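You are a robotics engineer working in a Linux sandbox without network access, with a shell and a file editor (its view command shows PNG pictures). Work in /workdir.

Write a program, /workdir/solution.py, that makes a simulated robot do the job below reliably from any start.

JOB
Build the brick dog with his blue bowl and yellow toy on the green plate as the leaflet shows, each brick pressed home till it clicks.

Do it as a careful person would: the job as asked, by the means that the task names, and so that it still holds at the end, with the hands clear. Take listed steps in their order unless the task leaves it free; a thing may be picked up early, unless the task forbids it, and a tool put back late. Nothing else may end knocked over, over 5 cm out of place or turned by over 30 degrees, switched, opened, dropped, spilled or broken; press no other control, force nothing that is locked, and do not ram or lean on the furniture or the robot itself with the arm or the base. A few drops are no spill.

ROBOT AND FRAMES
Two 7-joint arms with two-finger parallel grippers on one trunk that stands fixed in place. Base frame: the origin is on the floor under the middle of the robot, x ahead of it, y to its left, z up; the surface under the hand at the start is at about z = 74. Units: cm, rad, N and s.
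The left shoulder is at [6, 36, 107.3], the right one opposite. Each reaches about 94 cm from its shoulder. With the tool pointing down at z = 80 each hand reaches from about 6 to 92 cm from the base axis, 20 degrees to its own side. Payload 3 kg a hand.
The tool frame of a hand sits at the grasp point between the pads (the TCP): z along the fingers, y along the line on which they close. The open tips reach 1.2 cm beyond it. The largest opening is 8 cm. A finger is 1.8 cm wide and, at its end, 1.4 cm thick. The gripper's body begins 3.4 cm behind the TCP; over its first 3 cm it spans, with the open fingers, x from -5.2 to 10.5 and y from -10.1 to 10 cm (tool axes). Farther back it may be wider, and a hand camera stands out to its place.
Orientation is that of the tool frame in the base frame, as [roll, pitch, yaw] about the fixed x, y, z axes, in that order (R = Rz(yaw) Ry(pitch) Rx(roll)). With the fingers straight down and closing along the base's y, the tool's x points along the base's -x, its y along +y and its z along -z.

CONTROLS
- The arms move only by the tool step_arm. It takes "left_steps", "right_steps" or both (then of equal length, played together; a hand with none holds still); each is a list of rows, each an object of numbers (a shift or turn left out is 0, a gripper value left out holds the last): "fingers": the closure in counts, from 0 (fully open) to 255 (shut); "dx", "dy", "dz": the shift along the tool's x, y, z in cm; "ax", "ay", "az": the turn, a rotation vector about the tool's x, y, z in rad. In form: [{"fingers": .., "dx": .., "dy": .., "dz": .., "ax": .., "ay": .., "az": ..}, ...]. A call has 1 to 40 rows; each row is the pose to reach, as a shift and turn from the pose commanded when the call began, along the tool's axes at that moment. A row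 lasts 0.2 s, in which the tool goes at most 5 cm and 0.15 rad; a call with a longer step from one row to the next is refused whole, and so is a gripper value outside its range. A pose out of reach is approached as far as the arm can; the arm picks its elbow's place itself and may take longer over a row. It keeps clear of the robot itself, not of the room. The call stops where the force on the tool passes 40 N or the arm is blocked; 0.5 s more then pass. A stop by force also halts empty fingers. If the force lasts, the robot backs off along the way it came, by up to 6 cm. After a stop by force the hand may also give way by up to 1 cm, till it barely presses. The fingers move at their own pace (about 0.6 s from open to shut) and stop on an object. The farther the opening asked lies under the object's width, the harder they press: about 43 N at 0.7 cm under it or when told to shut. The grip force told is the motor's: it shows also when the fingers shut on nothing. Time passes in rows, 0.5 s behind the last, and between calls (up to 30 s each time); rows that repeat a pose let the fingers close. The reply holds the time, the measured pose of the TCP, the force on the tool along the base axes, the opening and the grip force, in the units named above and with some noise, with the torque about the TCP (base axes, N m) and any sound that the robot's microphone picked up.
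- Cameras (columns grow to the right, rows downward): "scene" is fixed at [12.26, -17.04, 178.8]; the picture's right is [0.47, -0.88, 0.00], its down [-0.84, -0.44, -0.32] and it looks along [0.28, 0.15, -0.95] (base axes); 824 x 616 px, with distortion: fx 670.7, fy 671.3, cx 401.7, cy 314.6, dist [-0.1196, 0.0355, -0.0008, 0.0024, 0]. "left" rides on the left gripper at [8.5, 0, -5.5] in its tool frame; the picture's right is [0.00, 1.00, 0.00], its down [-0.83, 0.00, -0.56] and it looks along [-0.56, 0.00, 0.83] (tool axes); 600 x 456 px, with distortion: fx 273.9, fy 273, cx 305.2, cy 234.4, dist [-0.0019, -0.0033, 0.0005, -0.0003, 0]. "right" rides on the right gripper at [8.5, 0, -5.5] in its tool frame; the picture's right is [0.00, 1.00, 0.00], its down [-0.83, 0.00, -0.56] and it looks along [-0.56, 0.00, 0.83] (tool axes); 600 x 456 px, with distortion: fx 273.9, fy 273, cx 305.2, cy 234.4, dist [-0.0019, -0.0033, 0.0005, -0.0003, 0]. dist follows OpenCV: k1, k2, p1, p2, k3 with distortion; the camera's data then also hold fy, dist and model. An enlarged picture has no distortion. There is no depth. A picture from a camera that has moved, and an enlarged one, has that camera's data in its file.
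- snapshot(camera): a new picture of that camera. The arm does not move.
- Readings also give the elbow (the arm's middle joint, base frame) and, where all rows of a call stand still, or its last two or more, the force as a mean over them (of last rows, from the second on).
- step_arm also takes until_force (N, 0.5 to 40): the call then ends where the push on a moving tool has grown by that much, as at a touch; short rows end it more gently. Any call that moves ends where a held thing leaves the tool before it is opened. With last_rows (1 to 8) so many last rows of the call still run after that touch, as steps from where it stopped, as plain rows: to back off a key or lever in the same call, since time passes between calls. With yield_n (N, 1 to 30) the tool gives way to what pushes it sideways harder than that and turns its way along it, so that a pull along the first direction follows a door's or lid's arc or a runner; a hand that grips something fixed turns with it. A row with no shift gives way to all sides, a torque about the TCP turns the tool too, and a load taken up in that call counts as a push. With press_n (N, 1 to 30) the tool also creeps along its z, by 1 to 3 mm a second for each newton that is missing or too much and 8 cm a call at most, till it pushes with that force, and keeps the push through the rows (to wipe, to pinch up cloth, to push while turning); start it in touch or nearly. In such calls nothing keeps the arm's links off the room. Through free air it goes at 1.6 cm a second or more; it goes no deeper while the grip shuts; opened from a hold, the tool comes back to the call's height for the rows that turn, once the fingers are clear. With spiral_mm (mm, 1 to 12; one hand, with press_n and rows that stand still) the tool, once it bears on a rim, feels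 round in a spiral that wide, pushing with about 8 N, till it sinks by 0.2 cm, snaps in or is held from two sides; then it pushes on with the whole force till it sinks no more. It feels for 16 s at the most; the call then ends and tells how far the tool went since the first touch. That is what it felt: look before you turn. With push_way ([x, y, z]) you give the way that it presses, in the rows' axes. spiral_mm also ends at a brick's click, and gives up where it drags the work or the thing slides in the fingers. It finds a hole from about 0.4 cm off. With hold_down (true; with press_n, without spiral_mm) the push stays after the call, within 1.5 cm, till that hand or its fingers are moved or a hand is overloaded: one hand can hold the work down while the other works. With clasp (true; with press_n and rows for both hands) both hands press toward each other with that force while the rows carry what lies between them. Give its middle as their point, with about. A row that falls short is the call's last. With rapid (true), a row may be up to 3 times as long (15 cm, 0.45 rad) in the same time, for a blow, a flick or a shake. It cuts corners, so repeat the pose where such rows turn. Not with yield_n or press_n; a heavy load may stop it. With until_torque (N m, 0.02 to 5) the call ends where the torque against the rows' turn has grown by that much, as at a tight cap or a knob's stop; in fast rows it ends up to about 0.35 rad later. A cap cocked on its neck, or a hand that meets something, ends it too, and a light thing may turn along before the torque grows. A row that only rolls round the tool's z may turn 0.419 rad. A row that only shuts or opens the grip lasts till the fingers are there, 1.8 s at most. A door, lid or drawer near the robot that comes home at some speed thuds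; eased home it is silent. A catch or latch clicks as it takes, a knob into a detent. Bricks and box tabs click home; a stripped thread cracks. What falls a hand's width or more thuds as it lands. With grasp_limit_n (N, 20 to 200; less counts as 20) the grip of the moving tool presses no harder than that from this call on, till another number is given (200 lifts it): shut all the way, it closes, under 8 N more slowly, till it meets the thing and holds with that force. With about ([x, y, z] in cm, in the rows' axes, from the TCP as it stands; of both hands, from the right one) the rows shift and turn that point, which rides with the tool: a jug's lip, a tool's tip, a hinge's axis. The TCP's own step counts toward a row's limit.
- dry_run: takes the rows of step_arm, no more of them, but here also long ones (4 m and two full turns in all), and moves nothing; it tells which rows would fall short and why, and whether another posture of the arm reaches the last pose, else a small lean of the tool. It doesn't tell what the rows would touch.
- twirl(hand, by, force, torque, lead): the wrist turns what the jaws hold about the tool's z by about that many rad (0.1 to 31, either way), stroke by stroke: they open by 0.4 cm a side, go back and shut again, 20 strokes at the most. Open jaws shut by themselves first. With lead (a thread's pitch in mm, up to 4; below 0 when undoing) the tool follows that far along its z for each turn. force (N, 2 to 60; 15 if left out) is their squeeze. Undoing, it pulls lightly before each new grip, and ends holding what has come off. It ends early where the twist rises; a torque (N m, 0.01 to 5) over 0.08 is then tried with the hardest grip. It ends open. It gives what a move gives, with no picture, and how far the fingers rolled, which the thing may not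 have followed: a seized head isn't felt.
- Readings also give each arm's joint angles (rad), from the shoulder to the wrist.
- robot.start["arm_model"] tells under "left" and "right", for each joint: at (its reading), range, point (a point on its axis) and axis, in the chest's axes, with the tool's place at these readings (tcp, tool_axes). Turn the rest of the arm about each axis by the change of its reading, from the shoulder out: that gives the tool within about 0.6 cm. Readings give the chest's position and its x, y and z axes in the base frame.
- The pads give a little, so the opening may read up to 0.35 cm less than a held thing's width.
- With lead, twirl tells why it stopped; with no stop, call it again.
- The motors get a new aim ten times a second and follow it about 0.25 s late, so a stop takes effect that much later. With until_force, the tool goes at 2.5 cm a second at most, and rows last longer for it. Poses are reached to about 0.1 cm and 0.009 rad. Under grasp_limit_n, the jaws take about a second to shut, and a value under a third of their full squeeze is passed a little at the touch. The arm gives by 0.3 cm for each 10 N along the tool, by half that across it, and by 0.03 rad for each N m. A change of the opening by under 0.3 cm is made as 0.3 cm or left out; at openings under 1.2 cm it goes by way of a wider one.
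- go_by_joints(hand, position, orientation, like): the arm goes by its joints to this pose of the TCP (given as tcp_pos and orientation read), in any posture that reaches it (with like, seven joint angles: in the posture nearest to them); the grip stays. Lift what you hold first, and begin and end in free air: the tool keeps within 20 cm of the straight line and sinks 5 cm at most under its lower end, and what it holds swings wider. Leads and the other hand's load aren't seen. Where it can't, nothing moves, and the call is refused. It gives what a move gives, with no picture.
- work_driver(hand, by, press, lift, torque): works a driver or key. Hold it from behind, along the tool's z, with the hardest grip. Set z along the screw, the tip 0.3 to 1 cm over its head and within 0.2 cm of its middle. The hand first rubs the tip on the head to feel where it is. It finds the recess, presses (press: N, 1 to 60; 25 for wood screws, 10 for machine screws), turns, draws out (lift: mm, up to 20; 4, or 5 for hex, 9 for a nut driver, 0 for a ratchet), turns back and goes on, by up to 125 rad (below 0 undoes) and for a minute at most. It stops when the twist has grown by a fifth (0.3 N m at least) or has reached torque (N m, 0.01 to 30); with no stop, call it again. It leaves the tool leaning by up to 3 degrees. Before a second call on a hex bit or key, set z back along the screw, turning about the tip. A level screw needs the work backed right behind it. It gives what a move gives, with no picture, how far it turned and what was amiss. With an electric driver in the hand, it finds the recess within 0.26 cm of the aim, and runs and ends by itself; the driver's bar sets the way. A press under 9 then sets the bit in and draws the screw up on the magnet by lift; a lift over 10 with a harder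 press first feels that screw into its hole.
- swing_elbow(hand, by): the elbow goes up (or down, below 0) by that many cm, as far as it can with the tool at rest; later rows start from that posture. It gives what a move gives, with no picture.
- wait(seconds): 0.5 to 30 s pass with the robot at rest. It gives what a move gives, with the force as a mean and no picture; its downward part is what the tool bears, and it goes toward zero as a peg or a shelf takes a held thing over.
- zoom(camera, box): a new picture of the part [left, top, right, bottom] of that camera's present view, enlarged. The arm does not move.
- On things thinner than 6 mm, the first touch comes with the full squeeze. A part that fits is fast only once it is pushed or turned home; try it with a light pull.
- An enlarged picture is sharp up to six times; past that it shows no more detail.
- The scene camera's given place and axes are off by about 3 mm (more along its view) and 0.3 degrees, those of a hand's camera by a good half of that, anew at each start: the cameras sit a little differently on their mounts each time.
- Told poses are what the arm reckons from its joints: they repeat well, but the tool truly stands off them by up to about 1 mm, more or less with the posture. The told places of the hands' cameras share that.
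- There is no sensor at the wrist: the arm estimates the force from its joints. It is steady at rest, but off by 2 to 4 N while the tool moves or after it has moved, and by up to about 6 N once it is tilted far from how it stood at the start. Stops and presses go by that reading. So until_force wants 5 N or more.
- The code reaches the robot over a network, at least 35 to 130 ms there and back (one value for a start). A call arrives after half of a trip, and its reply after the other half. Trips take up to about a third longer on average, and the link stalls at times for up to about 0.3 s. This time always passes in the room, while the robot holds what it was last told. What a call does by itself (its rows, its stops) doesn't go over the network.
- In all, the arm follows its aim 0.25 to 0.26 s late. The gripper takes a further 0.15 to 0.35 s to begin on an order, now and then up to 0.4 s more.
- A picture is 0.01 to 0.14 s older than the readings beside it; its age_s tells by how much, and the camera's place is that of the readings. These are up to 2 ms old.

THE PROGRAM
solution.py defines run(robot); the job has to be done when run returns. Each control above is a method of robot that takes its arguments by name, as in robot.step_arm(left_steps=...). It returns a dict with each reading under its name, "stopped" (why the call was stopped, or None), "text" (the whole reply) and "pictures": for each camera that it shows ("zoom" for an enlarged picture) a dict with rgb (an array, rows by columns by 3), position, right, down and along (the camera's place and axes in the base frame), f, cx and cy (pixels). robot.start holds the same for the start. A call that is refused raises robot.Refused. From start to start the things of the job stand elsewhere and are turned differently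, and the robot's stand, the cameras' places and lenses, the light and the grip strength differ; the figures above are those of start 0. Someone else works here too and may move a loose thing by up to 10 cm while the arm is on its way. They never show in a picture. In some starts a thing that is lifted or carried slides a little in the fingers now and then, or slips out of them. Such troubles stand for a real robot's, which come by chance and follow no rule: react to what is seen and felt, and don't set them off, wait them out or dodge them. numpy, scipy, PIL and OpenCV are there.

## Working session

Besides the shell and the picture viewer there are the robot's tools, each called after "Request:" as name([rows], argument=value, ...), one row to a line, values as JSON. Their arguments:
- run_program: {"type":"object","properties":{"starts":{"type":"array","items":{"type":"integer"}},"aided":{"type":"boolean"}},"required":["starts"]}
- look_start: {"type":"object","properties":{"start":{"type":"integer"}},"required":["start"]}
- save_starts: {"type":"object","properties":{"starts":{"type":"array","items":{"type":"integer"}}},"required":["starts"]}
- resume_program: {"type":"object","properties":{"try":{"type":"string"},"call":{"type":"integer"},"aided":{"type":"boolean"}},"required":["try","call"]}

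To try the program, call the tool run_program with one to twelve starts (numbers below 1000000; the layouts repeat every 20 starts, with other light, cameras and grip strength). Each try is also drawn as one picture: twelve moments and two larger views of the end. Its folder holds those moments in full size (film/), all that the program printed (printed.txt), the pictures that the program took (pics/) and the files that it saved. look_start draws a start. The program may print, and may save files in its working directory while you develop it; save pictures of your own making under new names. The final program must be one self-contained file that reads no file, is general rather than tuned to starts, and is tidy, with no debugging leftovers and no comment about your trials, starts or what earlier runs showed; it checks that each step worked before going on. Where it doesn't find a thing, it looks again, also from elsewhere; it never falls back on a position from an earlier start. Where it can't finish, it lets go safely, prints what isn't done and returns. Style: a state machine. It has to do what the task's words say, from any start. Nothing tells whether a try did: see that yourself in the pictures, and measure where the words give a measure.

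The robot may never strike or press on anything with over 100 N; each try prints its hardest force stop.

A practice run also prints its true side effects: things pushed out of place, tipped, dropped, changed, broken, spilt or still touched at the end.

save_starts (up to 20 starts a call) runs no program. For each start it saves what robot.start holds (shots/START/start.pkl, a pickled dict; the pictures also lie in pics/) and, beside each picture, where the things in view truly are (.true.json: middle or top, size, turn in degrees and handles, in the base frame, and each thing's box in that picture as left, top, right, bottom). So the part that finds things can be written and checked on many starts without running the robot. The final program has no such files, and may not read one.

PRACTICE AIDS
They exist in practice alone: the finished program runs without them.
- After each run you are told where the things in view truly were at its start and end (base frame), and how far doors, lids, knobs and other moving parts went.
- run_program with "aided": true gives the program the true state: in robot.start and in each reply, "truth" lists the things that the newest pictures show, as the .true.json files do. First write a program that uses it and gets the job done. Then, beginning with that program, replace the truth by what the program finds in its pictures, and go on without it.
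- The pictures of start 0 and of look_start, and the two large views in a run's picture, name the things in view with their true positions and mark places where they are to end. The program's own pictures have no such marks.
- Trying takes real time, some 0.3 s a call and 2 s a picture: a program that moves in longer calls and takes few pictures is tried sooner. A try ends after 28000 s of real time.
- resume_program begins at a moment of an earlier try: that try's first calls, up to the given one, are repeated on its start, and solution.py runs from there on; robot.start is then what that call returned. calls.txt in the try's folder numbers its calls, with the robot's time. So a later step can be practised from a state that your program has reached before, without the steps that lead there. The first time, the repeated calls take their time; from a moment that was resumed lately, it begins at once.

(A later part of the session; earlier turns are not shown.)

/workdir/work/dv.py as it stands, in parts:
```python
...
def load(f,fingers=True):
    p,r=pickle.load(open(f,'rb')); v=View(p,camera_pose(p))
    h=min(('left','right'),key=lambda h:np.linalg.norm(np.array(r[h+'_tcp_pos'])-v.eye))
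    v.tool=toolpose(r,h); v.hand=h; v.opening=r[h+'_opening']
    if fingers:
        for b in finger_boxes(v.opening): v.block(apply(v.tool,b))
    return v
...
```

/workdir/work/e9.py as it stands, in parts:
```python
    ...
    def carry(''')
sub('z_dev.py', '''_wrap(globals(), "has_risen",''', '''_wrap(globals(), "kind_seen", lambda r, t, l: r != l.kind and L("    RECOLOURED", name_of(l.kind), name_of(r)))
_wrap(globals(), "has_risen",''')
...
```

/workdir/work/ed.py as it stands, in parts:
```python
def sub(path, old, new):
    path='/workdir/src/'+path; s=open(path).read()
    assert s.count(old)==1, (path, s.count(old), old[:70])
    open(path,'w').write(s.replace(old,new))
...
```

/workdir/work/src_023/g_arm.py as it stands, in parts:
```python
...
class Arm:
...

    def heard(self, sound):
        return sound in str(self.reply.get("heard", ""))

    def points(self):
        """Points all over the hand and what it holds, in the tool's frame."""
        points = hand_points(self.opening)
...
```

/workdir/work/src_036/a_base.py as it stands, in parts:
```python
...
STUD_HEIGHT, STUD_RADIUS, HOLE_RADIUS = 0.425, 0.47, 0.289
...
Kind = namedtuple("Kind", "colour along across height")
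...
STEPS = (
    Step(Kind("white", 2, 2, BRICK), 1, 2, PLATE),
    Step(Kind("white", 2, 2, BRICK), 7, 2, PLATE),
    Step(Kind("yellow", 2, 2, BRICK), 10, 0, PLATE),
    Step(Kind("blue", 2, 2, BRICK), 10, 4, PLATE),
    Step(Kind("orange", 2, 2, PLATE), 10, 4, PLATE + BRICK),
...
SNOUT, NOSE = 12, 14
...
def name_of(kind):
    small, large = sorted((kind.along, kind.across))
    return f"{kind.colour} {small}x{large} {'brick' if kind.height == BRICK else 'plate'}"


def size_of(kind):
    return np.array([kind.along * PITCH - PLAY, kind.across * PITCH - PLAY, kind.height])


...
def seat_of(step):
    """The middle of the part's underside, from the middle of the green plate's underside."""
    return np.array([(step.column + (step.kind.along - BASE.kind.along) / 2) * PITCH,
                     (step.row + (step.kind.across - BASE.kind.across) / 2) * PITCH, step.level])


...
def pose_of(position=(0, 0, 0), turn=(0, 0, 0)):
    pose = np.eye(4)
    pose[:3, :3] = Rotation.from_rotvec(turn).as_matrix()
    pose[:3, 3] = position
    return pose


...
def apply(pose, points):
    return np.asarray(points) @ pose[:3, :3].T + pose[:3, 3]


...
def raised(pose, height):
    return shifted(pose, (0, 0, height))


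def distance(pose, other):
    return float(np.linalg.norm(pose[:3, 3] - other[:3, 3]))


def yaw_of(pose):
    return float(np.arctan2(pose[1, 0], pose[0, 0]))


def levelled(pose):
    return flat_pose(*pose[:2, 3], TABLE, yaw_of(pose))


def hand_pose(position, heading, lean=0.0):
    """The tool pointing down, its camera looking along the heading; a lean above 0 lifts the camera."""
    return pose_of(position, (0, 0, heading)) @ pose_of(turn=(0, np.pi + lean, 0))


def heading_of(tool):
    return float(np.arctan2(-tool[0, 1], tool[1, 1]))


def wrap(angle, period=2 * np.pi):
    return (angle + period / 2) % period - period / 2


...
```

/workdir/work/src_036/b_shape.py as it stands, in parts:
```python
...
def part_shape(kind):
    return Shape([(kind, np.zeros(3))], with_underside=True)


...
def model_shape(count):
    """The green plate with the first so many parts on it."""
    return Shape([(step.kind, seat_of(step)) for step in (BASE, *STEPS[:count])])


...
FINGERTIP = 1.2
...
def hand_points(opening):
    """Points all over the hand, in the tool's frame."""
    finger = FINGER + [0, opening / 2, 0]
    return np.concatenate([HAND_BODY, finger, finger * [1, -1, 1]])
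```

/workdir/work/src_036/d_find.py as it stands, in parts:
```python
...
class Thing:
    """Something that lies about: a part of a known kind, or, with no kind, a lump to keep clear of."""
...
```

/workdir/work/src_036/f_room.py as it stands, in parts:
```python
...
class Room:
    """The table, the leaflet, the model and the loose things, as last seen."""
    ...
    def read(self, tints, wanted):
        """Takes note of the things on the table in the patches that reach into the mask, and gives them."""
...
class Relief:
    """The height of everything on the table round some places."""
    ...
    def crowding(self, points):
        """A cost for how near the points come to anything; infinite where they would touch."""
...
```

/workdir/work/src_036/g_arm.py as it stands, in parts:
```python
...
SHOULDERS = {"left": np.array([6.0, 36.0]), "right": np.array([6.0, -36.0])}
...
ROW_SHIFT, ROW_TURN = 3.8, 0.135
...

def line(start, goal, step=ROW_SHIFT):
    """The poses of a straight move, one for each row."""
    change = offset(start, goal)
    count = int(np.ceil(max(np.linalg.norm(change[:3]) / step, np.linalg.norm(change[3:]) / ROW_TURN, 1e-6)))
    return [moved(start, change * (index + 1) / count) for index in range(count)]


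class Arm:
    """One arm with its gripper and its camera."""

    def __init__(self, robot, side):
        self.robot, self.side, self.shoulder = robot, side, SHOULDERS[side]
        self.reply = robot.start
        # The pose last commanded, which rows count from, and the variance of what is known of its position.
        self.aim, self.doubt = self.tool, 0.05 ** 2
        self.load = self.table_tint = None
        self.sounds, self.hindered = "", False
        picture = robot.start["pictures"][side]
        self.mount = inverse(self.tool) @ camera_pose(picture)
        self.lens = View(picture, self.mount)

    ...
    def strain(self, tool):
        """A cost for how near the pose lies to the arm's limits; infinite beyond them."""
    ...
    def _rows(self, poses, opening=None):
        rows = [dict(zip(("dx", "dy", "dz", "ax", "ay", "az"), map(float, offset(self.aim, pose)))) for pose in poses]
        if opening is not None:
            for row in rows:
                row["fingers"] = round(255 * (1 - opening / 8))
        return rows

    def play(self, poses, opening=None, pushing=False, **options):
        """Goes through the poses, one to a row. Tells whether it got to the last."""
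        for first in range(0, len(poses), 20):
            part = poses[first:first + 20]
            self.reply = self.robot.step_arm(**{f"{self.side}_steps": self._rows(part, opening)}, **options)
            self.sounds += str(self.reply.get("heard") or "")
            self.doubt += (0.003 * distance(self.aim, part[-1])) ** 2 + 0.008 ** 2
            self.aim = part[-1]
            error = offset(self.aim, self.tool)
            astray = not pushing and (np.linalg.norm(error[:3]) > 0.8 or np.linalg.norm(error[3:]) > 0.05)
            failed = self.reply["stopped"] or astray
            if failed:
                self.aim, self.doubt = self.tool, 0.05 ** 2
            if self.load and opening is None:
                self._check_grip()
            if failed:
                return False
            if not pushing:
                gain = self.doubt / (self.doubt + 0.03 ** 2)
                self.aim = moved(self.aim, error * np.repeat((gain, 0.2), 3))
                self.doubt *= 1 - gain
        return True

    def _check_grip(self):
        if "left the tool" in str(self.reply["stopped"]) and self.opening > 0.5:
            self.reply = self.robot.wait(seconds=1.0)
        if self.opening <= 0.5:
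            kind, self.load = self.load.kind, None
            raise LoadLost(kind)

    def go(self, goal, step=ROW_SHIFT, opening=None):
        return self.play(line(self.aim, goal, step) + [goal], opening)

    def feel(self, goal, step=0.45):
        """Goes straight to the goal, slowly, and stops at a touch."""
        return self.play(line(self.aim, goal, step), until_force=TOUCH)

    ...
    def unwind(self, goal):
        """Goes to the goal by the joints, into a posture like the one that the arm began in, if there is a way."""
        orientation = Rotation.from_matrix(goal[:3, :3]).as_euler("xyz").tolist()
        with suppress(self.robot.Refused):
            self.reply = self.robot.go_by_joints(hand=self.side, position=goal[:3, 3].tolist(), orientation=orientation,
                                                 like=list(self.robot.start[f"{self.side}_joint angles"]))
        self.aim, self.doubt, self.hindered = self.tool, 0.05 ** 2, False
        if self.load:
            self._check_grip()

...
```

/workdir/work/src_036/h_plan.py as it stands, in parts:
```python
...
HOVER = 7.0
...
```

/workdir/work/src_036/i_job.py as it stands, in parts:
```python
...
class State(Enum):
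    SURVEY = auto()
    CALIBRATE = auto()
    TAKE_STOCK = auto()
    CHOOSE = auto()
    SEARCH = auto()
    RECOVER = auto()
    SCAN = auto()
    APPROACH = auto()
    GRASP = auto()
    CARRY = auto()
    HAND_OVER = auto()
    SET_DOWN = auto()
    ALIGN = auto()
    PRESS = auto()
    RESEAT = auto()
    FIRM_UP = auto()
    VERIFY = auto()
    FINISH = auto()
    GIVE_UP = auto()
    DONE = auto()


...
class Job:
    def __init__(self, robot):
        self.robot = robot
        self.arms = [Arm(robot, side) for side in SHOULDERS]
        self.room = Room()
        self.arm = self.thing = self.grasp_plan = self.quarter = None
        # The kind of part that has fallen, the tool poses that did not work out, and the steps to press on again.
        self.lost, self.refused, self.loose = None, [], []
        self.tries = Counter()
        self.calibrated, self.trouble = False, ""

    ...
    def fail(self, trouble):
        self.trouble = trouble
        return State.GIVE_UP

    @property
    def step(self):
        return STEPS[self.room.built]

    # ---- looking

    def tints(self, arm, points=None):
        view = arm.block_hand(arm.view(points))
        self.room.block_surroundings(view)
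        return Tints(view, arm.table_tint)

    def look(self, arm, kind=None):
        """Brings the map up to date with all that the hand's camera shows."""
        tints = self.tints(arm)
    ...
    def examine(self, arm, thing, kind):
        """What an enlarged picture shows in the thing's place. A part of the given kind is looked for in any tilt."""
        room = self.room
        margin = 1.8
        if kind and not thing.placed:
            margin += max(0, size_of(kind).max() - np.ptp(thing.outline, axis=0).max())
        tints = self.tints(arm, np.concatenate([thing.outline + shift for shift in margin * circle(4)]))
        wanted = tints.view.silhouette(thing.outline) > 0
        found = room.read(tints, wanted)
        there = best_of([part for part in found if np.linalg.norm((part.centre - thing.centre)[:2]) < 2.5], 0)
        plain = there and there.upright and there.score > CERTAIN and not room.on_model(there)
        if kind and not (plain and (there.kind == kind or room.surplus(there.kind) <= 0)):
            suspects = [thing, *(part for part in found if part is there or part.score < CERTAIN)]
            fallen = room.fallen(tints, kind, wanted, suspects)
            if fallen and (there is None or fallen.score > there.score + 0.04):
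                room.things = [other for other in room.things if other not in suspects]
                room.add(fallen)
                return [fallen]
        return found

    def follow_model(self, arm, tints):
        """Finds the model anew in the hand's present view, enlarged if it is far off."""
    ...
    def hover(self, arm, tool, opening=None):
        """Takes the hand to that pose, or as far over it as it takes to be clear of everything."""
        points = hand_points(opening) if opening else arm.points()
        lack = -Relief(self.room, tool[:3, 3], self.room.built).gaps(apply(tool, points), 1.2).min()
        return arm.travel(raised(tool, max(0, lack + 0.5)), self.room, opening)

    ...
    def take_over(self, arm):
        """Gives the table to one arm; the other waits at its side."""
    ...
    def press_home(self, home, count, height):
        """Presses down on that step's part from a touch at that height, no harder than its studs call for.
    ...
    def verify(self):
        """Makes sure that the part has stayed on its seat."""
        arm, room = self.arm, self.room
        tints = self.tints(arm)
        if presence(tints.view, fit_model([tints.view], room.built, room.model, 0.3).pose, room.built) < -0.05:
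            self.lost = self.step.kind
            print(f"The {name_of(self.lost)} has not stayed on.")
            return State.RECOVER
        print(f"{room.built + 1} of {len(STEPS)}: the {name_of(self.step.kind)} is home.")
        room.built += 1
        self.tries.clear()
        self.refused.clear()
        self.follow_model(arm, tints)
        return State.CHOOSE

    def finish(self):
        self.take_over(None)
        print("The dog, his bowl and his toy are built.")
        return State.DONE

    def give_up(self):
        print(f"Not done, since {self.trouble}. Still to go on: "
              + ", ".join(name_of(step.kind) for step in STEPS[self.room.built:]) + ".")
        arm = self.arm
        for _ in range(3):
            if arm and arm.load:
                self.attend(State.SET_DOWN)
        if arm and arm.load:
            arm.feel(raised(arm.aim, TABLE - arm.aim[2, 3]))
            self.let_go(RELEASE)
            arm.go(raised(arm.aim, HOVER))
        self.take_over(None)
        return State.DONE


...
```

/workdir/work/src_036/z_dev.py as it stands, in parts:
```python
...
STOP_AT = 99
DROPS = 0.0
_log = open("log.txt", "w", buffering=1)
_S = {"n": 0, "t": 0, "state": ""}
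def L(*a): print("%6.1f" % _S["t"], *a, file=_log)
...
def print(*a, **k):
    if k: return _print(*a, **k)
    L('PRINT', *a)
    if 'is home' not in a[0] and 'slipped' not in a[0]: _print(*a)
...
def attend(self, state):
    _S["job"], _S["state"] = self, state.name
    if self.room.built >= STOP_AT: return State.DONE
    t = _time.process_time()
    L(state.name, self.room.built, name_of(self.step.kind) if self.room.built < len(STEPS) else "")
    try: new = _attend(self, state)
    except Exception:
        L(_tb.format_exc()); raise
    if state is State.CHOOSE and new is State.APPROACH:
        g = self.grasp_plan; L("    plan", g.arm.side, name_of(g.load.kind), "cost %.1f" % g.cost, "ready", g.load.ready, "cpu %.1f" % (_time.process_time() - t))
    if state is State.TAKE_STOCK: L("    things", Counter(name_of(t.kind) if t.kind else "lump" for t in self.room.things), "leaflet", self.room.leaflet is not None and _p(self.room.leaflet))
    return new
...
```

```bash
cd /workdir && cat src/h_plan.py
```

```text
# ---------------------------------------------------------------- choosing grasps and places

# A way to take a thing: the tool's pose, the opening beforehand, and how the part will then sit in the hand.
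Grasp = namedtuple("Grasp", "cost arm tool opening load")
DETOUR = 10.0
HOVER = 7.0
RELEASE = 0.9


def grip(kind, pose, closing, skew=0.0, lean=0.0, slide=0.0, shy=0.0):
    """The tool's pose for taking a part with the pads closing along that direction.

    slide: how far from the part's middle; shy: how far the fingers stay back.
    """
    turn = flat_pose(0, 0, 0, np.arctan2(-closing[0], closing[1]) + skew) @ pose_of(turn=(np.arcsin(closing[2]), 0, 0))
    lengthwise = max(pose[:3, :3].T, key=lambda axis: abs(axis @ turn[:3, 0]))
    centre = apply(pose, (0, 0, kind.height / 2)) + slide * lengthwise
    floor = apply(pose, corners_of(*box_of(kind)))[:, 2].min()
    back = max(0.9, FINGERTIP + (floor + 0.14 + 0.9 * abs(np.sin(lean)) - centre[2]) / np.cos(lean))
    return shifted(turn @ hand_pose((0, 0, 0), 0, lean), centre) @ pose_of((0, 0, -back - shy))


def closings(kind, pose, variety):
    """Directions in which the pads can close on a part, each with the part's axis and the angle between the two."""
    for axis in (1, 0, 2) if variety or kind.along == kind.across else (1,):
        way = pose[:3, axis]
        steeper = max(np.delete(pose[:3, :3], axis, 1).T, key=lambda other: abs(other[2]))
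        steeper = steeper * np.sign(steeper[2])
        for rise in {np.clip(way[2], -0.43, 0.43), 0.0 if abs(way[2]) > 0.08 else way[2]}:
            misfit = np.arcsin(rise / np.hypot(way[2], steeper[2])) - np.arctan2(way[2], steeper[2])
            if abs(misfit) < 0.5 and size_of(kind)[axis] < 7:
                for sign in (1, -1):
                    yield sign * (np.cos(misfit) * way + np.sin(misfit) * steeper), axis, abs(misfit)


def detours(load):
    """About how often a part that is held so has to change hands or be set down before it can go onto the model."""
    if load.ready:
        return 0
    if load.rights_itself:
        return 1 + 0.6 * load.tilt_left
    return 2 if load.upside_down else 4


def grips(kind, pose, variety):
    """Ways to hold a part, each with a cost, the tool's pose and the load.

    variety: 0 for straight across the dog alone; 1 for askew, leaning, by an end or crosswise too; 2 for all there is.
    """
    end = (kind.along - 2) * PITCH / 2
    skews = (0,) if kind.along > 3 else (0, -0.3, 0.3, -0.55, 0.55, -0.78, 0.78)[:(1, 5, 7)[variety]]
    leans = (0, 0.3, -0.25, 0.55, *LEANS)[:(1, 4, 6)[variety]]
    if kind.along > 3:
        slides = (0, -end / 2, end / 2, -end, end, -end - 1.4, end + 1.4)[:(1, 5, 7)[variety]]
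    else:
        slides = (0, -0.7, 0.7, -1.4, 1.4)[:(1, 1, 5)[variety]]
    shies = (0, 0.3, 0.6, -0.5)[:(1, 1, 4)[variety]]
    for closing, axis, misfit in closings(kind, pose, variety):
        part = pose @ flat_pose(0, 0, 0, np.pi / 2) if kind.along == kind.across and axis == 0 else pose
        for skew, lean, slide, shy in product(skews, leans, slides if axis or kind.along < 4 else (0,), shies):
            tool = grip(kind, pose, closing, skew, lean, slide, shy)
            load = Load(kind, inverse(tool) @ part)
            bite = load.bite
            if load.outline[:, 2].min() > -3.0 and bite > 0.25:
                awkward = 14 * abs(skew) + 8 * abs(lean) + 0.3 * abs(slide) + 4 * abs(shy) + 6 * misfit
                yield DETOUR * detours(load) + awkward + 30 * max(0, 0.45 - bite), tool, load


def grasps(room, arms, thing, built, variety, refused=lambda arm, tool: False):
    """The best few ways for these arms to take a part from among the other things."""
    pose = levelled(thing.pose) if thing.upright else thing.pose
    relief = Relief(room, pose[:3, 3], built, [thing])
    on_model, found = room.on_model(thing), []
    for cost, tool, load in sorted(grips(thing.kind, pose, variety), key=lambda way: way[0]):
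        if len(found) > 7 and cost > found[7].cost:
            break
        strains = [np.inf if refused(arm, tool) else arm.strain(tool) for arm in arms]
        if min(strains) < np.inf and not (on_model and room.pinches_model(tool, load.width)):
            crowding, opening = min((relief.crowding(apply(tool, hand_points(gap))) + more, gap)
                                    for gap, more in ((load.width + 1.6, 0), (load.width + 0.8, 0.7))
                                    if gap <= 8 or more)
            found += [Grasp(cost + crowding + strain, arm, tool, opening, load)
                      for arm, strain in zip(arms, strains) if crowding + strain < np.inf and opening <= 8]
            found.sort(key=lambda grasp: grasp.cost)
    return found[:8]


def squared_up(pose):
    """A part's pose in the tool's frame once the pads have turned it to lie flat against them."""
    axis = max(pose[:3, :3].T, key=lambda axis: abs(axis[1]))
    turn = np.cross(axis * np.sign(axis[1]), [0, 1, 0])
    sine = max(np.linalg.norm(turn), 1e-9)
    return pose_of(turn=turn * np.arcsin(sine) / sine) @ pose


def seat_pose(model, step, quarter):
    return model @ flat_pose(*seat_of(step), quarter * np.pi / 2)


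def seatings(room, arm, load):
    """The ways to set the load on the next step's seat, the best first: each a cost and the part's quarter turns."""
    step = STEPS[room.built]
    relief = Relief(room, room.model[:3, 3], None)
    beside_dog = seat_of(step)[1] != 0
    found = []
    for quarter in range(4) if beside_dog else (0, 2):
        tool = seat_pose(room.model, step, quarter) @ inverse(load.pose)
        camera = apply(inverse(room.model), apply(tool, (6, 0, 0)))
        off_plate = np.maximum(np.abs(camera[:2]) - size_of(BASE.kind)[:2] / 2, 0).sum()
        cost = relief.crowding(apply(tool, hand_points(2 * PITCH + RELEASE))) + arm.strain(tool) + 0.3 * off_plate
        if cost < np.inf:
            found.append((cost + 0.1 * abs(arm.wrist_turn(tool) - arm.wrist_turn(arm.aim)), quarter))
    return sorted(found)


def sidestep(count):
    """The way, in the model's axes, that leads from that step's seat away from a neighbour that touches it."""
    step = STEPS[count]
    for other in STEPS[:count]:
        if other.row == step.row and other.level + other.kind.height > step.level + 0.1:
            if other.column + other.kind.along == step.column:
                return np.array([1.0, 0, 0])
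            if other.column == step.column + step.kind.along:
                return np.array([-1.0, 0, 0])
    return np.zeros(3)


def free_spot(room, arm, taker, refused):
    """A tool pose in which the arm can set its load down so that the taker gets at it at any time, or None."""
    load, resting = arm.load, arm.load.resting()
    (x0, y0), (x1, y1) = room.table.min(0), room.table.max(0)
    places = [np.array([x, y]) for x in np.arange(x0, x1, 3.0) for y in np.arange(y0, y1, 3.0)]
    radius = np.linalg.norm(size_of(load.kind)[:2]) / 2
    places = [place for place in places if room.inset(place) > radius + 4
              and 33 < np.linalg.norm(place - taker.shoulder) < 68 and 31 < np.linalg.norm(place - arm.shoulder) < 70]
    if not places:
        return None
    hand, model = arm.aim[:2, 3], room.model[:2, 3]
    places.sort(key=lambda place: np.linalg.norm(place - hand) + 0.5 * np.linalg.norm(place - model))
    relief = Relief(room, np.array(places), len(STEPS))
    demands = ((0.0, 2.4), (1.0, 2.4), (4.0, 2.4), (9.0, 1.2))
    for (tolerated, margin), place, heading in product(demands, places, np.arange(8) * np.pi / 4):
        tool = flat_pose(*place, TABLE, heading) @ resting
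        if (arm.strain(tool) > tolerated or relief.gaps(apply(tool, load.outline), margin).min() < -0.01
                or refused(arm, tool)):
            continue
        part = levelled(tool @ load.pose)
        again = min(relief.crowding(apply(next_, hand_points(4.8))) + taker.strain(next_)
                    for next_ in (grip(load.kind, part, sign * part[:3, 1]) for sign in (1, -1)))
        if again + relief.crowding(apply(tool, hand_points(min(8.0, arm.opening + 1.6)))) <= tolerated:
            return tool
    return None


# Where the hands meet to pass a part, and how far apart they start.
MEETING, APART = np.array([44.0, 0.0, 102.0]), 7.0


def hanging(arm, tool):
    """The pose, pointing down, from which the arm tips its hand up to point across at the other one."""
    side = np.sign(arm.shoulder[1])
    return shifted(pose_of(turn=(side * np.pi / 2, 0, 0)) @ shifted(tool, -tool[:3, 3]), MEETING + [0, side * 19, -2])


def handovers(giver, taker):
    """Ways to pass an upside-down load, the best first: the giver's pose and the taker's grasp from the other side."""
    kind, found = giver.load.kind, []
    givers_hand = KDTree(apply(inverse(giver.load.pose), hand_points(min(8.0, giver.opening + 1.6))))
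    across = pose_of(turn=(-np.sign(giver.shoulder[1]) * np.pi / 2, 0, 0))
    for cost, held, load in grips(kind, np.eye(4), 1):
        if cost < DETOUR + 1.5 and all(givers_hand.query(apply(held, hand_points(load.width + spare)))[0].min() > 0.45
                                       for spare in (0, 1.6)):
            for heading in np.arange(16) * np.pi / 8:
                give = shifted(across @ hand_pose((0, 0, 0), heading), MEETING)
                take = give @ giver.load.pose @ held
                turns = [abs(arm.wrist_turn(hanging(arm, tool))) for arm, tool in ((giver, give), (taker, take))]
                if max(turns) < WRIST_RANGE:
                    found.append((give, Grasp(cost + max(turns), taker, take, min(8.0, load.width + 1.6), load)))
    return sorted(found, key=lambda way: way[1].cost)
```

```bash
cd /workdir && grep -n "class Relief" -A62 src/f_room.py; grep -n "def hand_points" -B16 -A22 src/*.py | cut -d- -f3- | cut -c1-130 | head -70; grep -n "def studs_under" -B2 -A14 src/*.py | cut -c1-150; grep -n "def studs_of\|def model_shape\|def seat_pose\|def sidestep" -A10 src/*.py | cut -c1-150
```

```text
127:class Relief:
128-    """The height of everything on the table round some places."""
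129-
130-    CELL, BORDER = 0.2, 22.0
131-
132-    def __init__(self, room, places, built, ignored=()):
133-        places = np.atleast_2d(places)[:, :2]
134-        self.origin = places.min(0) - self.BORDER
135-        self.size = np.int32((np.ptp(places, axis=0) + 2 * self.BORDER) / self.CELL)
136-        self.heights = np.zeros(self.size, np.float32)
137-        self.grown = {}
138-        solids = [thing.outline for thing in room.things if thing not in ignored]
139-        if built is not None:
140-            solids += [apply(room.model, corners_of(low, high + [0, 0, STUD_HEIGHT]))
141-                       for low, high in model_shape(built).boxes]
142-        for solid in sorted(solids, key=lambda points: points[:, 2].max()):
143-            hull = cv2.convexHull(np.float32((solid[:, 1::-1] - self.origin[::-1]) / self.CELL))
144-            cv2.fillConvexPoly(self.heights, np.int32(np.round(hull * 8)), solid[:, 2].max() - TABLE, shift=3)
145-        if room.leaflet is not None:
146-            corner = self.origin - room.leaflet[:2, 3]
147-            x, y = (corner[axis] + np.arange(self.size[axis]) * self.CELL for axis in (0, 1))
148-            back, side = (np.add.outer(x * room.leaflet[0, axis], y * room.leaflet[1, axis]) for axis in (0, 1))
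149-            depth, half, top = LEAFLET.max(0)
150-            paper = np.clip(back * LEAFLET_SLOPE, 0, top) * (back < depth + 1) * (np.abs(side) < half + 1)
151-            self.heights = np.maximum(self.heights, np.float32(paper))
152-
153-    def gaps(self, points, margin):
154-        """How far each point lies over whatever is within the margin of it."""
155-        if margin not in self.grown:
156-            size = 2 * round(margin / self.CELL) + 1
157-            wide = cv2.dilate(self.heights, cv2.getStructuringElement(cv2.MORPH_ELLIPSE, (size, size)))
158-            self.grown[margin] = TABLE + wide + 0.5 * margin * (wide > 0)
159-        cells = np.clip(np.int32(np.round((points[..., :2] - self.origin) / self.CELL)), 0, self.size - 1)
160-        return points[..., 2] - self.grown[margin][cells[..., 0], cells[..., 1]]
161-
162-    def floors(self, eye, spot):
163-        """The heights that a part can lie on if it shows in front of that spot of the table."""
164-        ray = np.linspace(spot, eye, 150)
165-        gaps = self.gaps(ray, 0.2)
166-        seen = np.arange(len(ray)) > np.flatnonzero(gaps < 0).max(initial=-1)
167-        levels = (ray[:, 2] - gaps)[seen & (gaps < 2.2)]
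168-        return [levels[np.round(levels / 1.5) == band].mean() for band in np.unique(np.round(levels / 1.5))]
169-
170-    def crowding(self, points):
171-        """A cost for how near the points come to anything; infinite where they would touch."""
172-        for margin, cost in ((1.2, 0.0), (0.8, 0.5), (0.4, 2.0), (0.2, 6.0)):
173-            if self.gaps(points, margin).min() > 0:
174-                return cost
175-        return np.inf
176-
177-

HAND_BODY = np.concatenate([
    box_points((-2.4, -10.3, -7.0), (2.4, 10.3, -3.4)),
    box_points((-3.3, -10.3, -11.0), (3.3, 10.3, -7.0), 1.5),
    box_points((-5.3, -1.9, -8.0), (-2.4, 1.9, -4.0)),
    box_points((2.4, -1.5, -10.0), (10.8, 1.5, -4.3)),
    *(circle(40) * radius + [0, 0, z] for radius, z in ((10.0, -11.0), (10.0, -16.0), (7.0, -22.0))),
])
FINGERTIP = 1.2
FINGER = np.concatenate([
    box_points((-0.9, 0.0, -0.4), (0.9, 1.4, FINGERTIP), 0.45),
    box_points((-0.9, 0.0, -1.1), (0.9, 2.0, -0.7), 0.45),
    box_points((-1.1, 1.0, -3.4), (1.1, 2.6, -1.5)),
])


src/b_shape.py:126:def hand_points(opening):
    """Points all over the hand, in the tool's frame."""
    finger = FINGER + [0, opening / 2, 0]
    return np.concatenate([HAND_BODY, finger, finger * [1, -1, 1]])


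src/e_model.py-104-
src/e_model.py-105-
src/e_model.py:106:def studs_under(count):
src/e_model.py-107-    """The studs that that step's part goes onto."""
src/e_model.py-108-    step, studs = STEPS[count], model_shape(count).studs
src/e_model.py-109-    return studs[(np.abs(studs - seat_of(step)) < size_of(step.kind) * [0.5, 0.5, 0.1]).all(1)]
src/e_model.py-110-
src/e_model.py-111-
src/e_model.py-112-# ---------------------------------------------------------------- the part in the fingers
src/e_model.py-113-
src/e_model.py-114-# How far the hand can lean either way close over the table.
src/e_model.py-115-LEANS = (-0.42, 0.8)
src/e_model.py-116-
src/e_model.py-117-
src/e_model.py-118-class Load(namedtuple("Load", "kind pose")):
src/e_model.py-119-    """A part with its pose in the tool's frame."""
src/e_model.py-120-
src/b_shape.py:82:def model_shape(count):
src/b_shape.py-83-    """The green plate with the first so many parts on it."""
src/b_shape.py-84-    return Shape([(step.kind, seat_of(step)) for step in (BASE, *STEPS[:count])])
src/b_shape.py-85-
src/b_shape.py-86-
src/b_shape.py-87-def finger_boxes(opening):
src/b_shape.py-88-    """The palm, the pads and the links between them, as boxes in the tool's frame."""
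src/b_shape.py-89-    half = opening / 2
src/b_shape.py-90-    yield corners_of((-2.5, -10.5, -5.0), (2.6, 10.5, -3.15))
src/b_shape.py-91-    for side in (-1, 1):
src/b_shape.py-92-        yield corners_of((-1.0, side * (half - 0.12), -0.6), (0.95, side * (half + 1.6), 1.22))
--
src/h_plan.py:96:def seat_pose(model, step, quarter):
src/h_plan.py-97-    return model @ flat_pose(*seat_of(step), quarter * np.pi / 2)
src/h_plan.py-98-
src/h_plan.py-99-
src/h_plan.py-100-def seatings(room, arm, load):
src/h_plan.py-101-    """The ways to set the load on the next step's seat, the best first: each a cost and the part's quarter turns."""
src/h_plan.py-102-    step = STEPS[room.built]
src/h_plan.py-103-    relief = Relief(room, room.model[:3, 3], None)
src/h_plan.py-104-    beside_dog = seat_of(step)[1] != 0
src/h_plan.py-105-    found = []
src/h_plan.py-106-    for quarter in range(4) if beside_dog else (0, 2):
--
src/h_plan.py:116:def sidestep(count):
src/h_plan.py-117-    """The way, in the model's axes, that leads from that step's seat away from a neighbour that touches it."""
src/h_plan.py-118-    step = STEPS[count]
src/h_plan.py-119-    for other in STEPS[:count]:
src/h_plan.py-120-        if other.row == step.row and other.level + other.kind.height > step.level + 0.1:
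src/h_plan.py-121-            if other.column + other.kind.along == step.column:
src/h_plan.py-122-                return np.array([1.0, 0, 0])
src/h_plan.py-123-            if other.column == step.column + step.kind.along:
src/h_plan.py-124-                return np.array([-1.0, 0, 0])
src/h_plan.py-125-    return np.zeros(3)
src/h_plan.py-126-
```

```bash
cd /workdir && sed -n 1,84p src/b_shape.py; grep -n "sounds" src/*.py | cut -c1-160; cat work/ed.py; sed -n 322,378p src/i_job.py
```

```text
# ---------------------------------------------------------------- shapes

def circle(count):
    angles = (np.arange(count) + 0.5) * 2 * np.pi / count
    return np.c_[np.cos(angles), np.sin(angles), np.zeros(count)]


class Shape:
    """Parts joined to one body, with points along the edges that a camera can see."""

    def __init__(self, parts, with_underside=False):
        self.boxes, studs, samples = [], [], []
        for index, (kind, seat) in enumerate(parts):
            low, high = seat + box_of(kind)[0] + [0, 0, PLAY], seat + box_of(kind)[1]
            self.boxes.append((low, high))
            studs.append(self._grid(kind.along, kind.across) + seat + [0, 0, kind.height])
            details = [self._rings(studs[-1] + [0, 0, STUD_HEIGHT - rounding], radius)
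                       for radius, rounding in ((HOLE_RADIUS, 0), (STUD_RADIUS, 0.015))]
            if with_underside:
                tubes = self._grid(kind.along - 1, kind.across - 1) + seat + [0, 0, PLAY]
                details += [self._rings(tubes, radius) for radius in (STUD_RADIUS, TUBE_RADIUS)]
                details += self._box_edges(low + [WALL, WALL, 0], (high - low - 2 * WALL) * [1, 1, 0])
            for is_detail, edges in enumerate((self._box_edges(low, high - low), details)):
                samples += [np.c_[points, tangents, np.tile((index, is_detail), (len(points), 1))]
                            for points, tangents in edges]
        self.studs = np.concatenate(studs)
        samples = np.concatenate(samples)
        self.points, self.tangents = samples[:, :3], samples[:, 3:6]
        self.owner, self.is_detail = samples[:, 6].astype(int), samples[:, 7] > 0
        tops = self.studs[:, None] + circle(8) * STUD_RADIUS + [0, 0, STUD_HEIGHT - 0.02]
        self.outline = np.concatenate([*(corners_of(*box) for box in self.boxes), tops.reshape(-1, 3)])

    @staticmethod
    def _grid(columns, rows):
        places = [[i - (columns - 1) / 2, j - (rows - 1) / 2, 0] for i in range(columns) for j in range(rows)]
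        return np.reshape(places, (-1, 3)) * PITCH

    @staticmethod
    def _rings(centres, radius):
        spokes = circle(14)
        tangents = np.tile(np.cross([0, 0, 1], spokes), (len(centres), 1))
        return (centres[:, None] + spokes * radius).reshape(-1, 3), tangents

    @staticmethod
    def _box_edges(low, size):
        for way in np.eye(3)[size > 0]:
            count = max(3, int(size @ way / 0.16))
            run = np.outer((np.arange(count) + 0.5) / count, size * way)
            for corner in np.unique(corners_of(low, low + size * (1 - way)), axis=0):
                yield corner + run, np.tile(way, (count, 1))

    def depth_of(self, points):
        """How deep the deepest of the points lies inside the body; below 0 where all are outside."""
        return max(np.minimum(points - low, high - points).min(1).max() for low, high in self.boxes)

    def hides(self, points, eye):
        """Which of the points the body hides from the eye; all in the body's frame."""
        rays = eye - points
        rays[np.abs(rays) < 1e-9] = 1e-9
        hidden = np.zeros(len(points), bool)
        for low, high in self.boxes:
            a, b = (low + 0.008 - points) / rays, (high - 0.008 - points) / rays
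            hidden |= np.maximum(np.minimum(a, b).max(1), 0) < np.minimum(np.maximum(a, b).min(1), 1)
        left = np.flatnonzero(~hidden)
        start, ray = points[left, None], rays[left, None]
        a = (self.studs[:, 2] - start[..., 2]) / ray[..., 2]
        b = a + (STUD_HEIGHT - 0.02) / ray[..., 2]
        first, last = np.maximum(np.minimum(a, b), 0), np.minimum(np.maximum(a, b), 1)
        to_stud = self.studs[:, :2] - start[..., :2]
        nearest = np.clip((to_stud * ray[..., :2]).sum(-1) / (ray[..., :2] ** 2).sum(-1), first, last)
        miss = np.linalg.norm(to_stud - nearest[..., None] * ray[..., :2], axis=-1)
        hidden[left] = ((first < last) & (miss < STUD_RADIUS)).any(1)
        return hidden


@lru_cache(maxsize=None)
def part_shape(kind):
    return Shape([(kind, np.zeros(3))], with_underside=True)


@lru_cache(maxsize=None)
def model_shape(count):
    """The green plate with the first so many parts on it."""
    return Shape([(step.kind, seat_of(step)) for step in (BASE, *STEPS[:count])])
src/g_arm.py:38:        self.sounds, self.hindered = "", False
src/g_arm.py:106:            self.sounds += str(self.reply.get("heard") or "")
src/i_job.py:574:        arm.sounds = ""
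src/i_job.py:578:        if "pop" in arm.sounds and self.room.built == NOSE:
src/i_job.py:580:        if "click" in arm.sounds and height < 0.2:
src/i_job.py:591:        while stalls < 2 and "pop" not in arm.sounds and not ("click" in arm.sounds and height < 0.2):
src/i_job.py:602:        if self.loose or not clicked or "pop" in self.arm.sounds:
src/i_job.py:633:        arm.sounds = ""
src/i_job.py:637:        if "pop" in arm.sounds and count == NOSE:
src/i_job.py:643:        if count == room.built and height > 0.25 and "click" not in arm.sounds:
def sub(path, old, new):
    path='/workdir/src/'+path; s=open(path).read()
    assert s.count(old)==1, (path, s.count(old), old[:70])
    open(path,'w').write(s.replace(old,new))
def between(path, first, last, new):
    """replace from the start of `first` up to (not including) `last`"""
    path='/workdir/src/'+path; s=open(path).read()
    assert s.count(first)==1, (path, s.count(first), first)
    i=s.index(first); j=len(s) if last is None else s.index(last,i+1)
    open(path,'w').write(s[:i]+new+s[j:])
    def builder(self):
        """The arm that gets at the plate best."""
        return min(self.arms, key=lambda arm: abs(np.linalg.norm(self.room.model[:2, 3] - arm.shoulder) - 48))

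    def search(self):
        """Looks for the part that is needed: closely at all that is in doubt, on the model, and all over the table."""
        room, kind = self.room, self.step.kind
        doubtful = [thing for thing in room.things
                    if not thing.inspected and (not thing.upright or not thing.placed or room.surplus(thing.kind) > 0)]
        if not doubtful:
            if self.tries["scan"] < 4:
                self.lost = kind
                return State.SCAN
            if self.tries["survey"] > 3:
                return self.fail(f"no {name_of(kind)} is to be had")
            room.things, self.tries["scan"] = [], 0
            self.refused.clear()
            return State.SURVEY
        thing = max(doubtful, key=lambda thing: (thing.kind == kind, room.inset(thing.centre) > 2.5))
        thing.inspected = True
        places = [hand_pose(thing.centre * [1, 1, 0] - 3 * way + [0, 0, max(TABLE + 12, thing.centre[2] + 8)],
                            np.arctan2(way[1], way[0])) for way in circle(8)]
        if self.look_from(places, thing):
            for found in self.examine(self.arm, thing, kind):
                found.inspected = True
        return State.CHOOSE

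    def look_from(self, places, thing=None):
        """Looks from the handiest of these poses that shows the thing. Tells whether one was in reach."""
        def cost(option):
            arm, tool = option
            hidden = self.room.hidden_share(thing, (tool @ arm.mount)[:3, 3]) if thing else 0
            return arm.strain(tool) + (arm is not self.arm) + 0.1 * abs(arm.wrist_turn(tool)) + 8 * hidden

        arm, tool = min(product(self.arms, places), key=cost)
        if arm.strain(tool) == np.inf:
            return False
        self.take_over(arm)
        self.hover(arm, tool)
        self.look(arm)
        return True

    def recover(self):
        """Looks for a part that has fallen or has been moved, on the table round the hand."""
        arm, room = self.arm, self.room
        known = room.surplus(self.lost)
        self.tries["scan"] = 0
        self.hang_down()
        above = hand_pose((*arm.aim[:2, 3], TABLE + 18), heading_of(arm.aim))
        self.take_over(arm)
        self.hover(arm, arm.with_elbow_room(above))
        self.look(arm, self.lost)
        return State.CHOOSE if room.surplus(self.lost) > known else State.SCAN

    def scan(self):
        """Looks for a fallen part on and round the model, from one side after another."""
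        room, turn = self.room, (1, 3, 0, 2)[self.tries["scan"]] * np.pi / 2
```

```bash
cd /workdir && cat > work/e62.py <<'E'
from ed import *
sub('e_model.py','''def studs_under(count):
    """The studs that that step's part goes onto."""
    step, studs = STEPS[count], model_shape(count).studs
    return studs[(np.abs(studs - seat_of(step)) < size_of(step.kind) * [0.5, 0.5, 0.1]).all(1)]
''','''def covers(step, studs):
    return (np.abs(studs - seat_of(step)) < size_of(step.kind) * [0.5, 0.5, 0.1]).all(1)


def studs_under(count):
    """The studs that that step's part goes onto."""
    studs = model_shape(count).studs
    return studs[covers(STEPS[count], studs)]


def bare_studs(count, built):
    """The studs of that step's part that nothing covers once so many parts are on."""
    studs = part_shape(STEPS[count].kind).studs + seat_of(STEPS[count])
    for step in STEPS[count + 1:built]:
        studs = studs[~covers(step, studs)]
    return studs


def stiffest_joint(count):
    """That step or one right under it, whichever takes the hardest push. The nose will bear no more than its own."""
    under = [other for other in range(count) if count != NOSE and covers(STEPS[count], bare_studs(other, count)).any()]
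    return max([count, *under], key=lambda other: len(studs_under(other)))
''')
sub('g_arm.py','''def line(start, goal, step=ROW_SHIFT):''','''class Microphone:
    """What has been heard lately, and how many joints are owed a click: each pop is a joint that has come loose."""

    def __init__(self):
        self.sounds, self.owed = "", 0

    def note(self, reply):
        heard = str(reply.get("heard") or "")
        self.sounds += heard
        self.owed += heard.count("pop") - heard.count("click")
        return reply


def line(start, goal, step=ROW_SHIFT):''')
sub('g_arm.py','''    def __init__(self, robot, side):
        self.robot, self.side, self.shoulder = robot, side, SHOULDERS[side]
''','''    def __init__(self, robot, side, microphone):
        self.robot, self.side, self.shoulder, self.note = robot, side, SHOULDERS[side], microphone.note
''')
sub('g_arm.py','''        self.sounds, self.hindered = "", False
''','''        self.hindered = False
''')
sub('g_arm.py','''            self.reply = self.robot.step_arm(**{f"{self.side}_steps": self._rows(part, opening)}, **options)
            self.sounds += str(self.reply.get("heard") or "")
''','''            self.reply = self.note(self.robot.step_arm(**{f"{self.side}_steps": self._rows(part, opening)}, **options))
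''')
sub('g_arm.py','self.reply = self.robot.wait(seconds=1.0)','self.reply = self.note(self.robot.wait(seconds=1.0))')
sub('g_arm.py','''        with suppress(self.robot.Refused):
            self.reply = self.robot.go_by_joints(hand=self.side, position=goal[:3, 3].tolist(), orientation=orientation,
                                                 like=list(self.robot.start[f"{self.side}_joint angles"]))
''','''        posture = list(self.robot.start[f"{self.side}_joint angles"])
        with suppress(self.robot.Refused):
            self.reply = self.note(self.robot.go_by_joints(hand=self.side, position=goal[:3, 3].tolist(),
                                                           orientation=orientation, like=posture))
''')
sub('h_plan.py','''def free_spot(room, arm, taker, refused):''','''def tamping(room, arms, count):
    """The best way for shut fingertips to press on that step's part: an arm and a pose in the model's axes, or None."""
    relief, points, found = Relief(room, room.model[:3, 3], room.built), hand_points(0.0), []
    top = bare_studs(count, room.built).mean(0) + [0, 0, STUD_HEIGHT]
    for quarter, lean, shift in product(range(4), (0, 0.2, -0.2, 0.35, -0.35), (0, 0.5, -0.5)):
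        tip = hand_pose(top + [shift, 0, 0.9 * abs(np.sin(lean))], quarter * np.pi / 2, lean)
        pose = tip @ pose_of((0, 0, -FINGERTIP))
        placed = apply(raised(room.model @ pose, 0.2), points)
        if relief.crowding(placed) < np.inf:
            cost = relief.crowding(placed[points[:, 2] < 0]) + 8 * abs(lean) + 2 * abs(shift)
            found += [(cost + arm.strain(room.model @ pose), arm, pose) for arm in arms]
    best = min((way for way in found if way[0] < np.inf), key=lambda way: way[0], default=None)
    return best and best[1:]


def free_spot(room, arm, taker, refused):''')
sub('i_job.py','''    VERIFY = auto()
''','''    VERIFY = auto()
    GO_OVER = auto()
''')
sub('i_job.py','''        self.robot = robot
        self.arms = [Arm(robot, side) for side in SHOULDERS]
''','''        self.robot, self.microphone = robot, Microphone()
        self.arms = [Arm(robot, side, self.microphone) for side in SHOULDERS]
''')
sub('i_job.py','''        # The kind of part that has fallen, the tool poses that did not work out, and the steps to press on again.
        self.lost, self.refused, self.loose = None, [], []
''','''        # The kind of part that has fallen, and the tool poses that did not work out.
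        self.lost, self.refused = None, []
        # The steps whose parts are known to be loose, and those whose parts may be.
        self.loose, self.suspects = [], []
''')
sub('i_job.py','''    # ---- looking
''','''    def heard(self, sound):
        return sound in self.microphone.sounds

    # ---- looking
''')
sub('i_job.py','''        room = self.room
        if room.built == len(STEPS):
            return State.FINISH
''','''        room = self.room
        if self.microphone.owed > 0:
            self.suspects = self.showing_studs()
            return State.GO_OVER
        self.microphone.owed = 0
        if room.built == len(STEPS):
            return State.FINISH
''')
s=open('/workdir/src/i_job.py').read()
s=s.replace('"pop" not in arm.sounds','not self.heard("pop")').replace('"click" not in arm.sounds','not self.heard("click")')
s=s.replace('"pop" in self.arm.sounds','self.heard("pop")').replace('"pop" in arm.sounds','self.heard("pop")').replace('"click" in arm.sounds','self.heard("click")')
s=s.replace('arm.sounds = ""','self.microphone.sounds = ""')
open('/workdir/src/i_job.py','w').write(s)
sub('i_job.py','''        room.built += 1
''','''        room.built += 1
        self.microphone.owed += 1
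''')
sub('i_job.py','''    def finish(self):
        self.take_over(None)
''','''    def showing_studs(self):
        """The steps whose parts can be pressed on: the newest first, but the nose last."""
        showing = [count for count in range(self.room.built) if len(bare_studs(count, self.room.built))]
        return sorted(showing, key=lambda count: (count == NOSE, -count))

    def go_over(self):
        """A joint is loose, and only its click will tell which: presses on one part after another."""
        room, microphone = self.room, self.microphone
        if not self.suspects:
            print("A joint has not been heard to click, though all that can be reached was pressed again.")
            microphone.owed = 0
            return State.CHOOSE
        way = tamping(room, self.arms, self.suspects[0])
        if way is None:
            self.suspects.pop(0)
            return State.GO_OVER
        (arm, pose), before = way, room.model
        self.take_over(arm)
        there = self.hover(arm, raised(room.model @ pose, HOVER - 2), 0.0)
        self.follow_model(arm, self.tints(arm))
        if distance(before, room.model) > 0.6 or abs(wrap(yaw_of(before) - yaw_of(room.model))) > 0.05:
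            self.look(arm)
            return State.GO_OVER
        count, home, microphone.sounds = self.suspects.pop(0), levelled(room.model) @ pose, ""
        if there and arm.feel(raised(home, 0.8)):
            self.press_home(home, stiffest_joint(count), STUD_HEIGHT)
        arm.go(raised(arm.aim, HOVER - 2), 2.4)
        if self.heard("pop"):
            self.suspects = [other for other in self.showing_studs() if other != count]
        return State.GO_OVER if microphone.owed > 0 else State.CHOOSE

    def finish(self):
        self.take_over(None)
        if self.microphone.owed > 0:
            return State.CHOOSE
''')
sub('i_job.py','''        print(f"Not done, since {self.trouble}. Still to go on: "
              + ", ".join(name_of(step.kind) for step in STEPS[self.room.built:]) + ".")
''','''        left = [name_of(step.kind) for step in STEPS[self.room.built:]] + ["a loose part"] * (self.microphone.owed > 0)
        print(f"Not done, since {self.trouble}. Still to be pressed home: {', '.join(left) or 'nothing'}.")
''')
sub('z_dev.py','''    if self.room.built >= STOP_AT: return State.DONE
''','''    if self.room.built >= STOP_AT: return State.DONE
    if state is State.CHOOSE and self.room.built in FAKE_POPS and ("fake", self.room.built) not in _S:
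        _S["fake", self.room.built] = True; self.microphone.owed += 1; L("FAKE POP")
    if state is State.GO_OVER: L("    suspects", self.suspects, "owed", self.microphone.owed)
''')
sub('z_dev.py','DROPS = 0.0\n','DROPS = 0.0\nFAKE_POPS = ()\n')
E
cd work && python e62.py && cd .. && ./build.sh && grep -n "sounds" src/[a-y]*.py | cut -c1-150; awk 'length>120{print FILENAME": "FNR}' src/[a-y]*.py
cat > work/t45.py <<'E'
import sys,glob; sys.path.insert(0,'/workdir/work')
from dv import *
import pickle
class A:
    def __init__(s,side): s.side=side; s.shoulder=SHOULDERS[side]
    bearing=Arm.bearing; wrist_turn=Arm.wrist_turn; strain=Arm.strain
arms=[A(s) for s in SHOULDERS]
print([ (c,stiffest_joint(c),len(studs_under(stiffest_joint(c)))) for c in range(17)])
from collections import Counter
miss=Counter(); n=0
for run in sorted(glob.glob('/workdir/runs/03[56]_start*')):
    for built in (1,3,5,6,7,8,9,10,11,12,13,14,15,16,17):
        f=sorted(glob.glob(run+'/v*_%d_VERIFY.pkl'%(built-1)))[-1]; d=pickle.load(open(f,'rb'))
        R=Room(); R.table,R.leaflet,R.model,R.built=d['table'],d['leaflet'],d['model'],built
        R.things=[Thing(k and Kind(*k),p,o) for k,p,o in d['things']]
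        out=[]
        for c in range(built):
            if len(bare_studs(c,built)):
                w=tamping(R,arms,c)
                if not w: miss[built,c]+=1
                else: out.append('%d:%s h%d l%.2f x%.1f'%(c,w[0].side[0],np.degrees(heading_of(w[1])),np.arccos(-w[1][2,2]),(w[1]@[0,0,1.2,1])[0]-bare_studs(c,built).mean(0)[0]))
        if n<1 or built==17 and n<4: print(built,out)
    n+=1
print(n,sorted(miss.items()))
E
python work/t45.py
```

```text
2521 solution.py
src/g_arm.py:26:        self.sounds, self.owed = "", 0
src/g_arm.py:30:        self.sounds += heard
src/i_job.py:84:        return sound in self.microphone.sounds
src/i_job.py:584:        self.microphone.sounds = ""
src/i_job.py:643:        self.microphone.sounds = ""
src/i_job.py:697:        count, home, microphone.sounds = self.suspects.pop(0), levelled(room.model) @ pose, ""
[(0, 0, 4), (1, 1, 4), (2, 2, 4), (3, 3, 4), (4, 4, 4), (5, 5, 8), (6, 6, 8), (7, 5, 8), (8, 5, 8), (9, 6, 8), (10, 10, 4), (11, 6, 8), (12, 12, 4), (13, 13, 2), (14, 14, 2), (15, 15, 4), (16, 15, 4)]
1 ['0:l h0 l0.00 x0.0']
3 ['0:l h0 l0.00 x0.0', '1:r h89 l0.00 x0.0', '2:r h89 l0.00 x0.0']
5 ['0:l h0 l0.00 x0.0', '1:r h89 l0.00 x0.0', '2:r h89 l0.00 x0.0', '4:r h89 l0.00 x0.0']
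6 ['2:r h89 l0.00 x0.0', '4:r h89 l0.00 x0.0', '5:l h0 l0.00 x0.0']
7 ['2:r h89 l0.00 x0.0', '4:r h89 l0.00 x0.0', '5:l h0 l0.00 x0.0', '6:l h0 l0.00 x0.0']
8 ['2:r h89 l0.00 x0.0', '4:r h89 l0.00 x0.0', '5:r h180 l0.00 x0.5', '6:l h0 l0.00 x0.0', '7:l h0 l0.00 x0.0']
9 ['2:r h180 l0.00 x0.0', '4:r h89 l0.00 x0.0', '6:l h0 l0.00 x0.0', '7:l h0 l0.00 x0.0', '8:r h89 l0.00 x0.0']
10 ['2:r h180 l0.00 x0.0', '4:r h89 l0.00 x0.0', '6:l h0 l0.00 x0.0', '7:l h0 l0.00 x0.0', '8:r h89 l0.00 x0.0', '9:l h0 l0.00 x0.0']
11 ['2:r h180 l0.00 x0.0', '4:r h180 l0.00 x0.0', '6:l h0 l0.00 x0.0', '7:l h0 l0.00 x0.0', '9:l h0 l0.00 x0.0', '10:r h89 l0.00 x0.0']
12 ['2:r h180 l0.00 x0.0', '4:r h180 l0.00 x0.0', '7:l h0 l0.00 x0.0', '9:l h0 l0.00 x0.0', '10:r h89 l0.00 x0.0', '11:l h0 l0.00 x0.0']
13 ['2:r h180 l0.35 x0.0', '4:r h89 l0.20 x0.0', '7:l h0 l0.00 x0.0', '9:l h0 l0.00 x0.0', '11:l h0 l0.00 x0.0', '12:r h89 l0.00 x0.0']
14 ['2:r h180 l0.35 x0.0', '4:r h89 l0.20 x0.0', '7:l h0 l0.00 x0.0', '9:l h0 l0.00 x0.0', '12:r h89 l0.00 x0.0', '13:l h0 l0.00 x0.0']
15 ['2:r h0 l0.35 x0.5', '4:r h89 l0.35 x0.0', '7:l h0 l0.00 x0.0', '9:l h0 l0.00 x0.0', '12:r h180 l0.00 x0.0', '13:l h0 l0.00 x0.0', '14:r h89 l0.00 x0.0']
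16 ['2:r h0 l0.35 x0.5', '4:r h0 l0.35 x0.0', '7:l h0 l0.20 x0.0', '9:l h0 l0.00 x0.0', '13:l h0 l0.00 x0.0', '14:r h180 l0.00 x0.5', '15:r h89 l0.00 x0.0']
17 ['2:l h89 l0.35 x0.0', '4:r h180 l0.35 x0.0', '7:l h0 l0.35 x0.0', '9:l h0 l0.20 x0.0', '13:l h0 l0.00 x0.0', '14:r h180 l0.00 x0.5', '15:r h180 l0.35 x0.5', '16:r h89 l0.00 x0.0']
17 ['2:l h89 l0.35 x0.0', '4:l h180 l0.35 x0.0', '7:r h180 l0.35 x0.0', '9:r h180 l0.20 x0.0', '13:r h180 l0.00 x0.0', '14:l h0 l0.00 x0.5', '15:l h0 l0.35 x0.5', '16:r h180 l0.00 x0.0']
17 ['2:r h89 l0.35 x0.0', '4:l h180 l0.35 x0.0', '7:r h0 l0.35 x0.0', '9:r h0 l0.20 x0.0', '13:r h0 l0.00 x0.0', '14:r h0 l0.00 x0.5', '15:r h0 l0.35 x0.5', '16:r h0 l0.00 x0.0']
17 ['2:l h89 l0.35 x0.0', '4:r h89 l0.35 x0.0', '7:r h180 l0.35 x0.0', '9:l h0 l0.20 x0.0', '13:l h0 l0.00 x0.0', '14:l h0 l0.00 x0.5', '15:r h180 l0.35 x0.5', '16:l h0 l0.00 x0.0']
24 [((12, 6), 24), ((13, 2), 1), ((13, 6), 24), ((14, 2), 1), ((14, 6), 24), ((15, 2), 1), ((15, 6), 24), ((16, 2), 1), ((16, 6), 24), ((17, 2), 1), ((17, 6), 24)]
```

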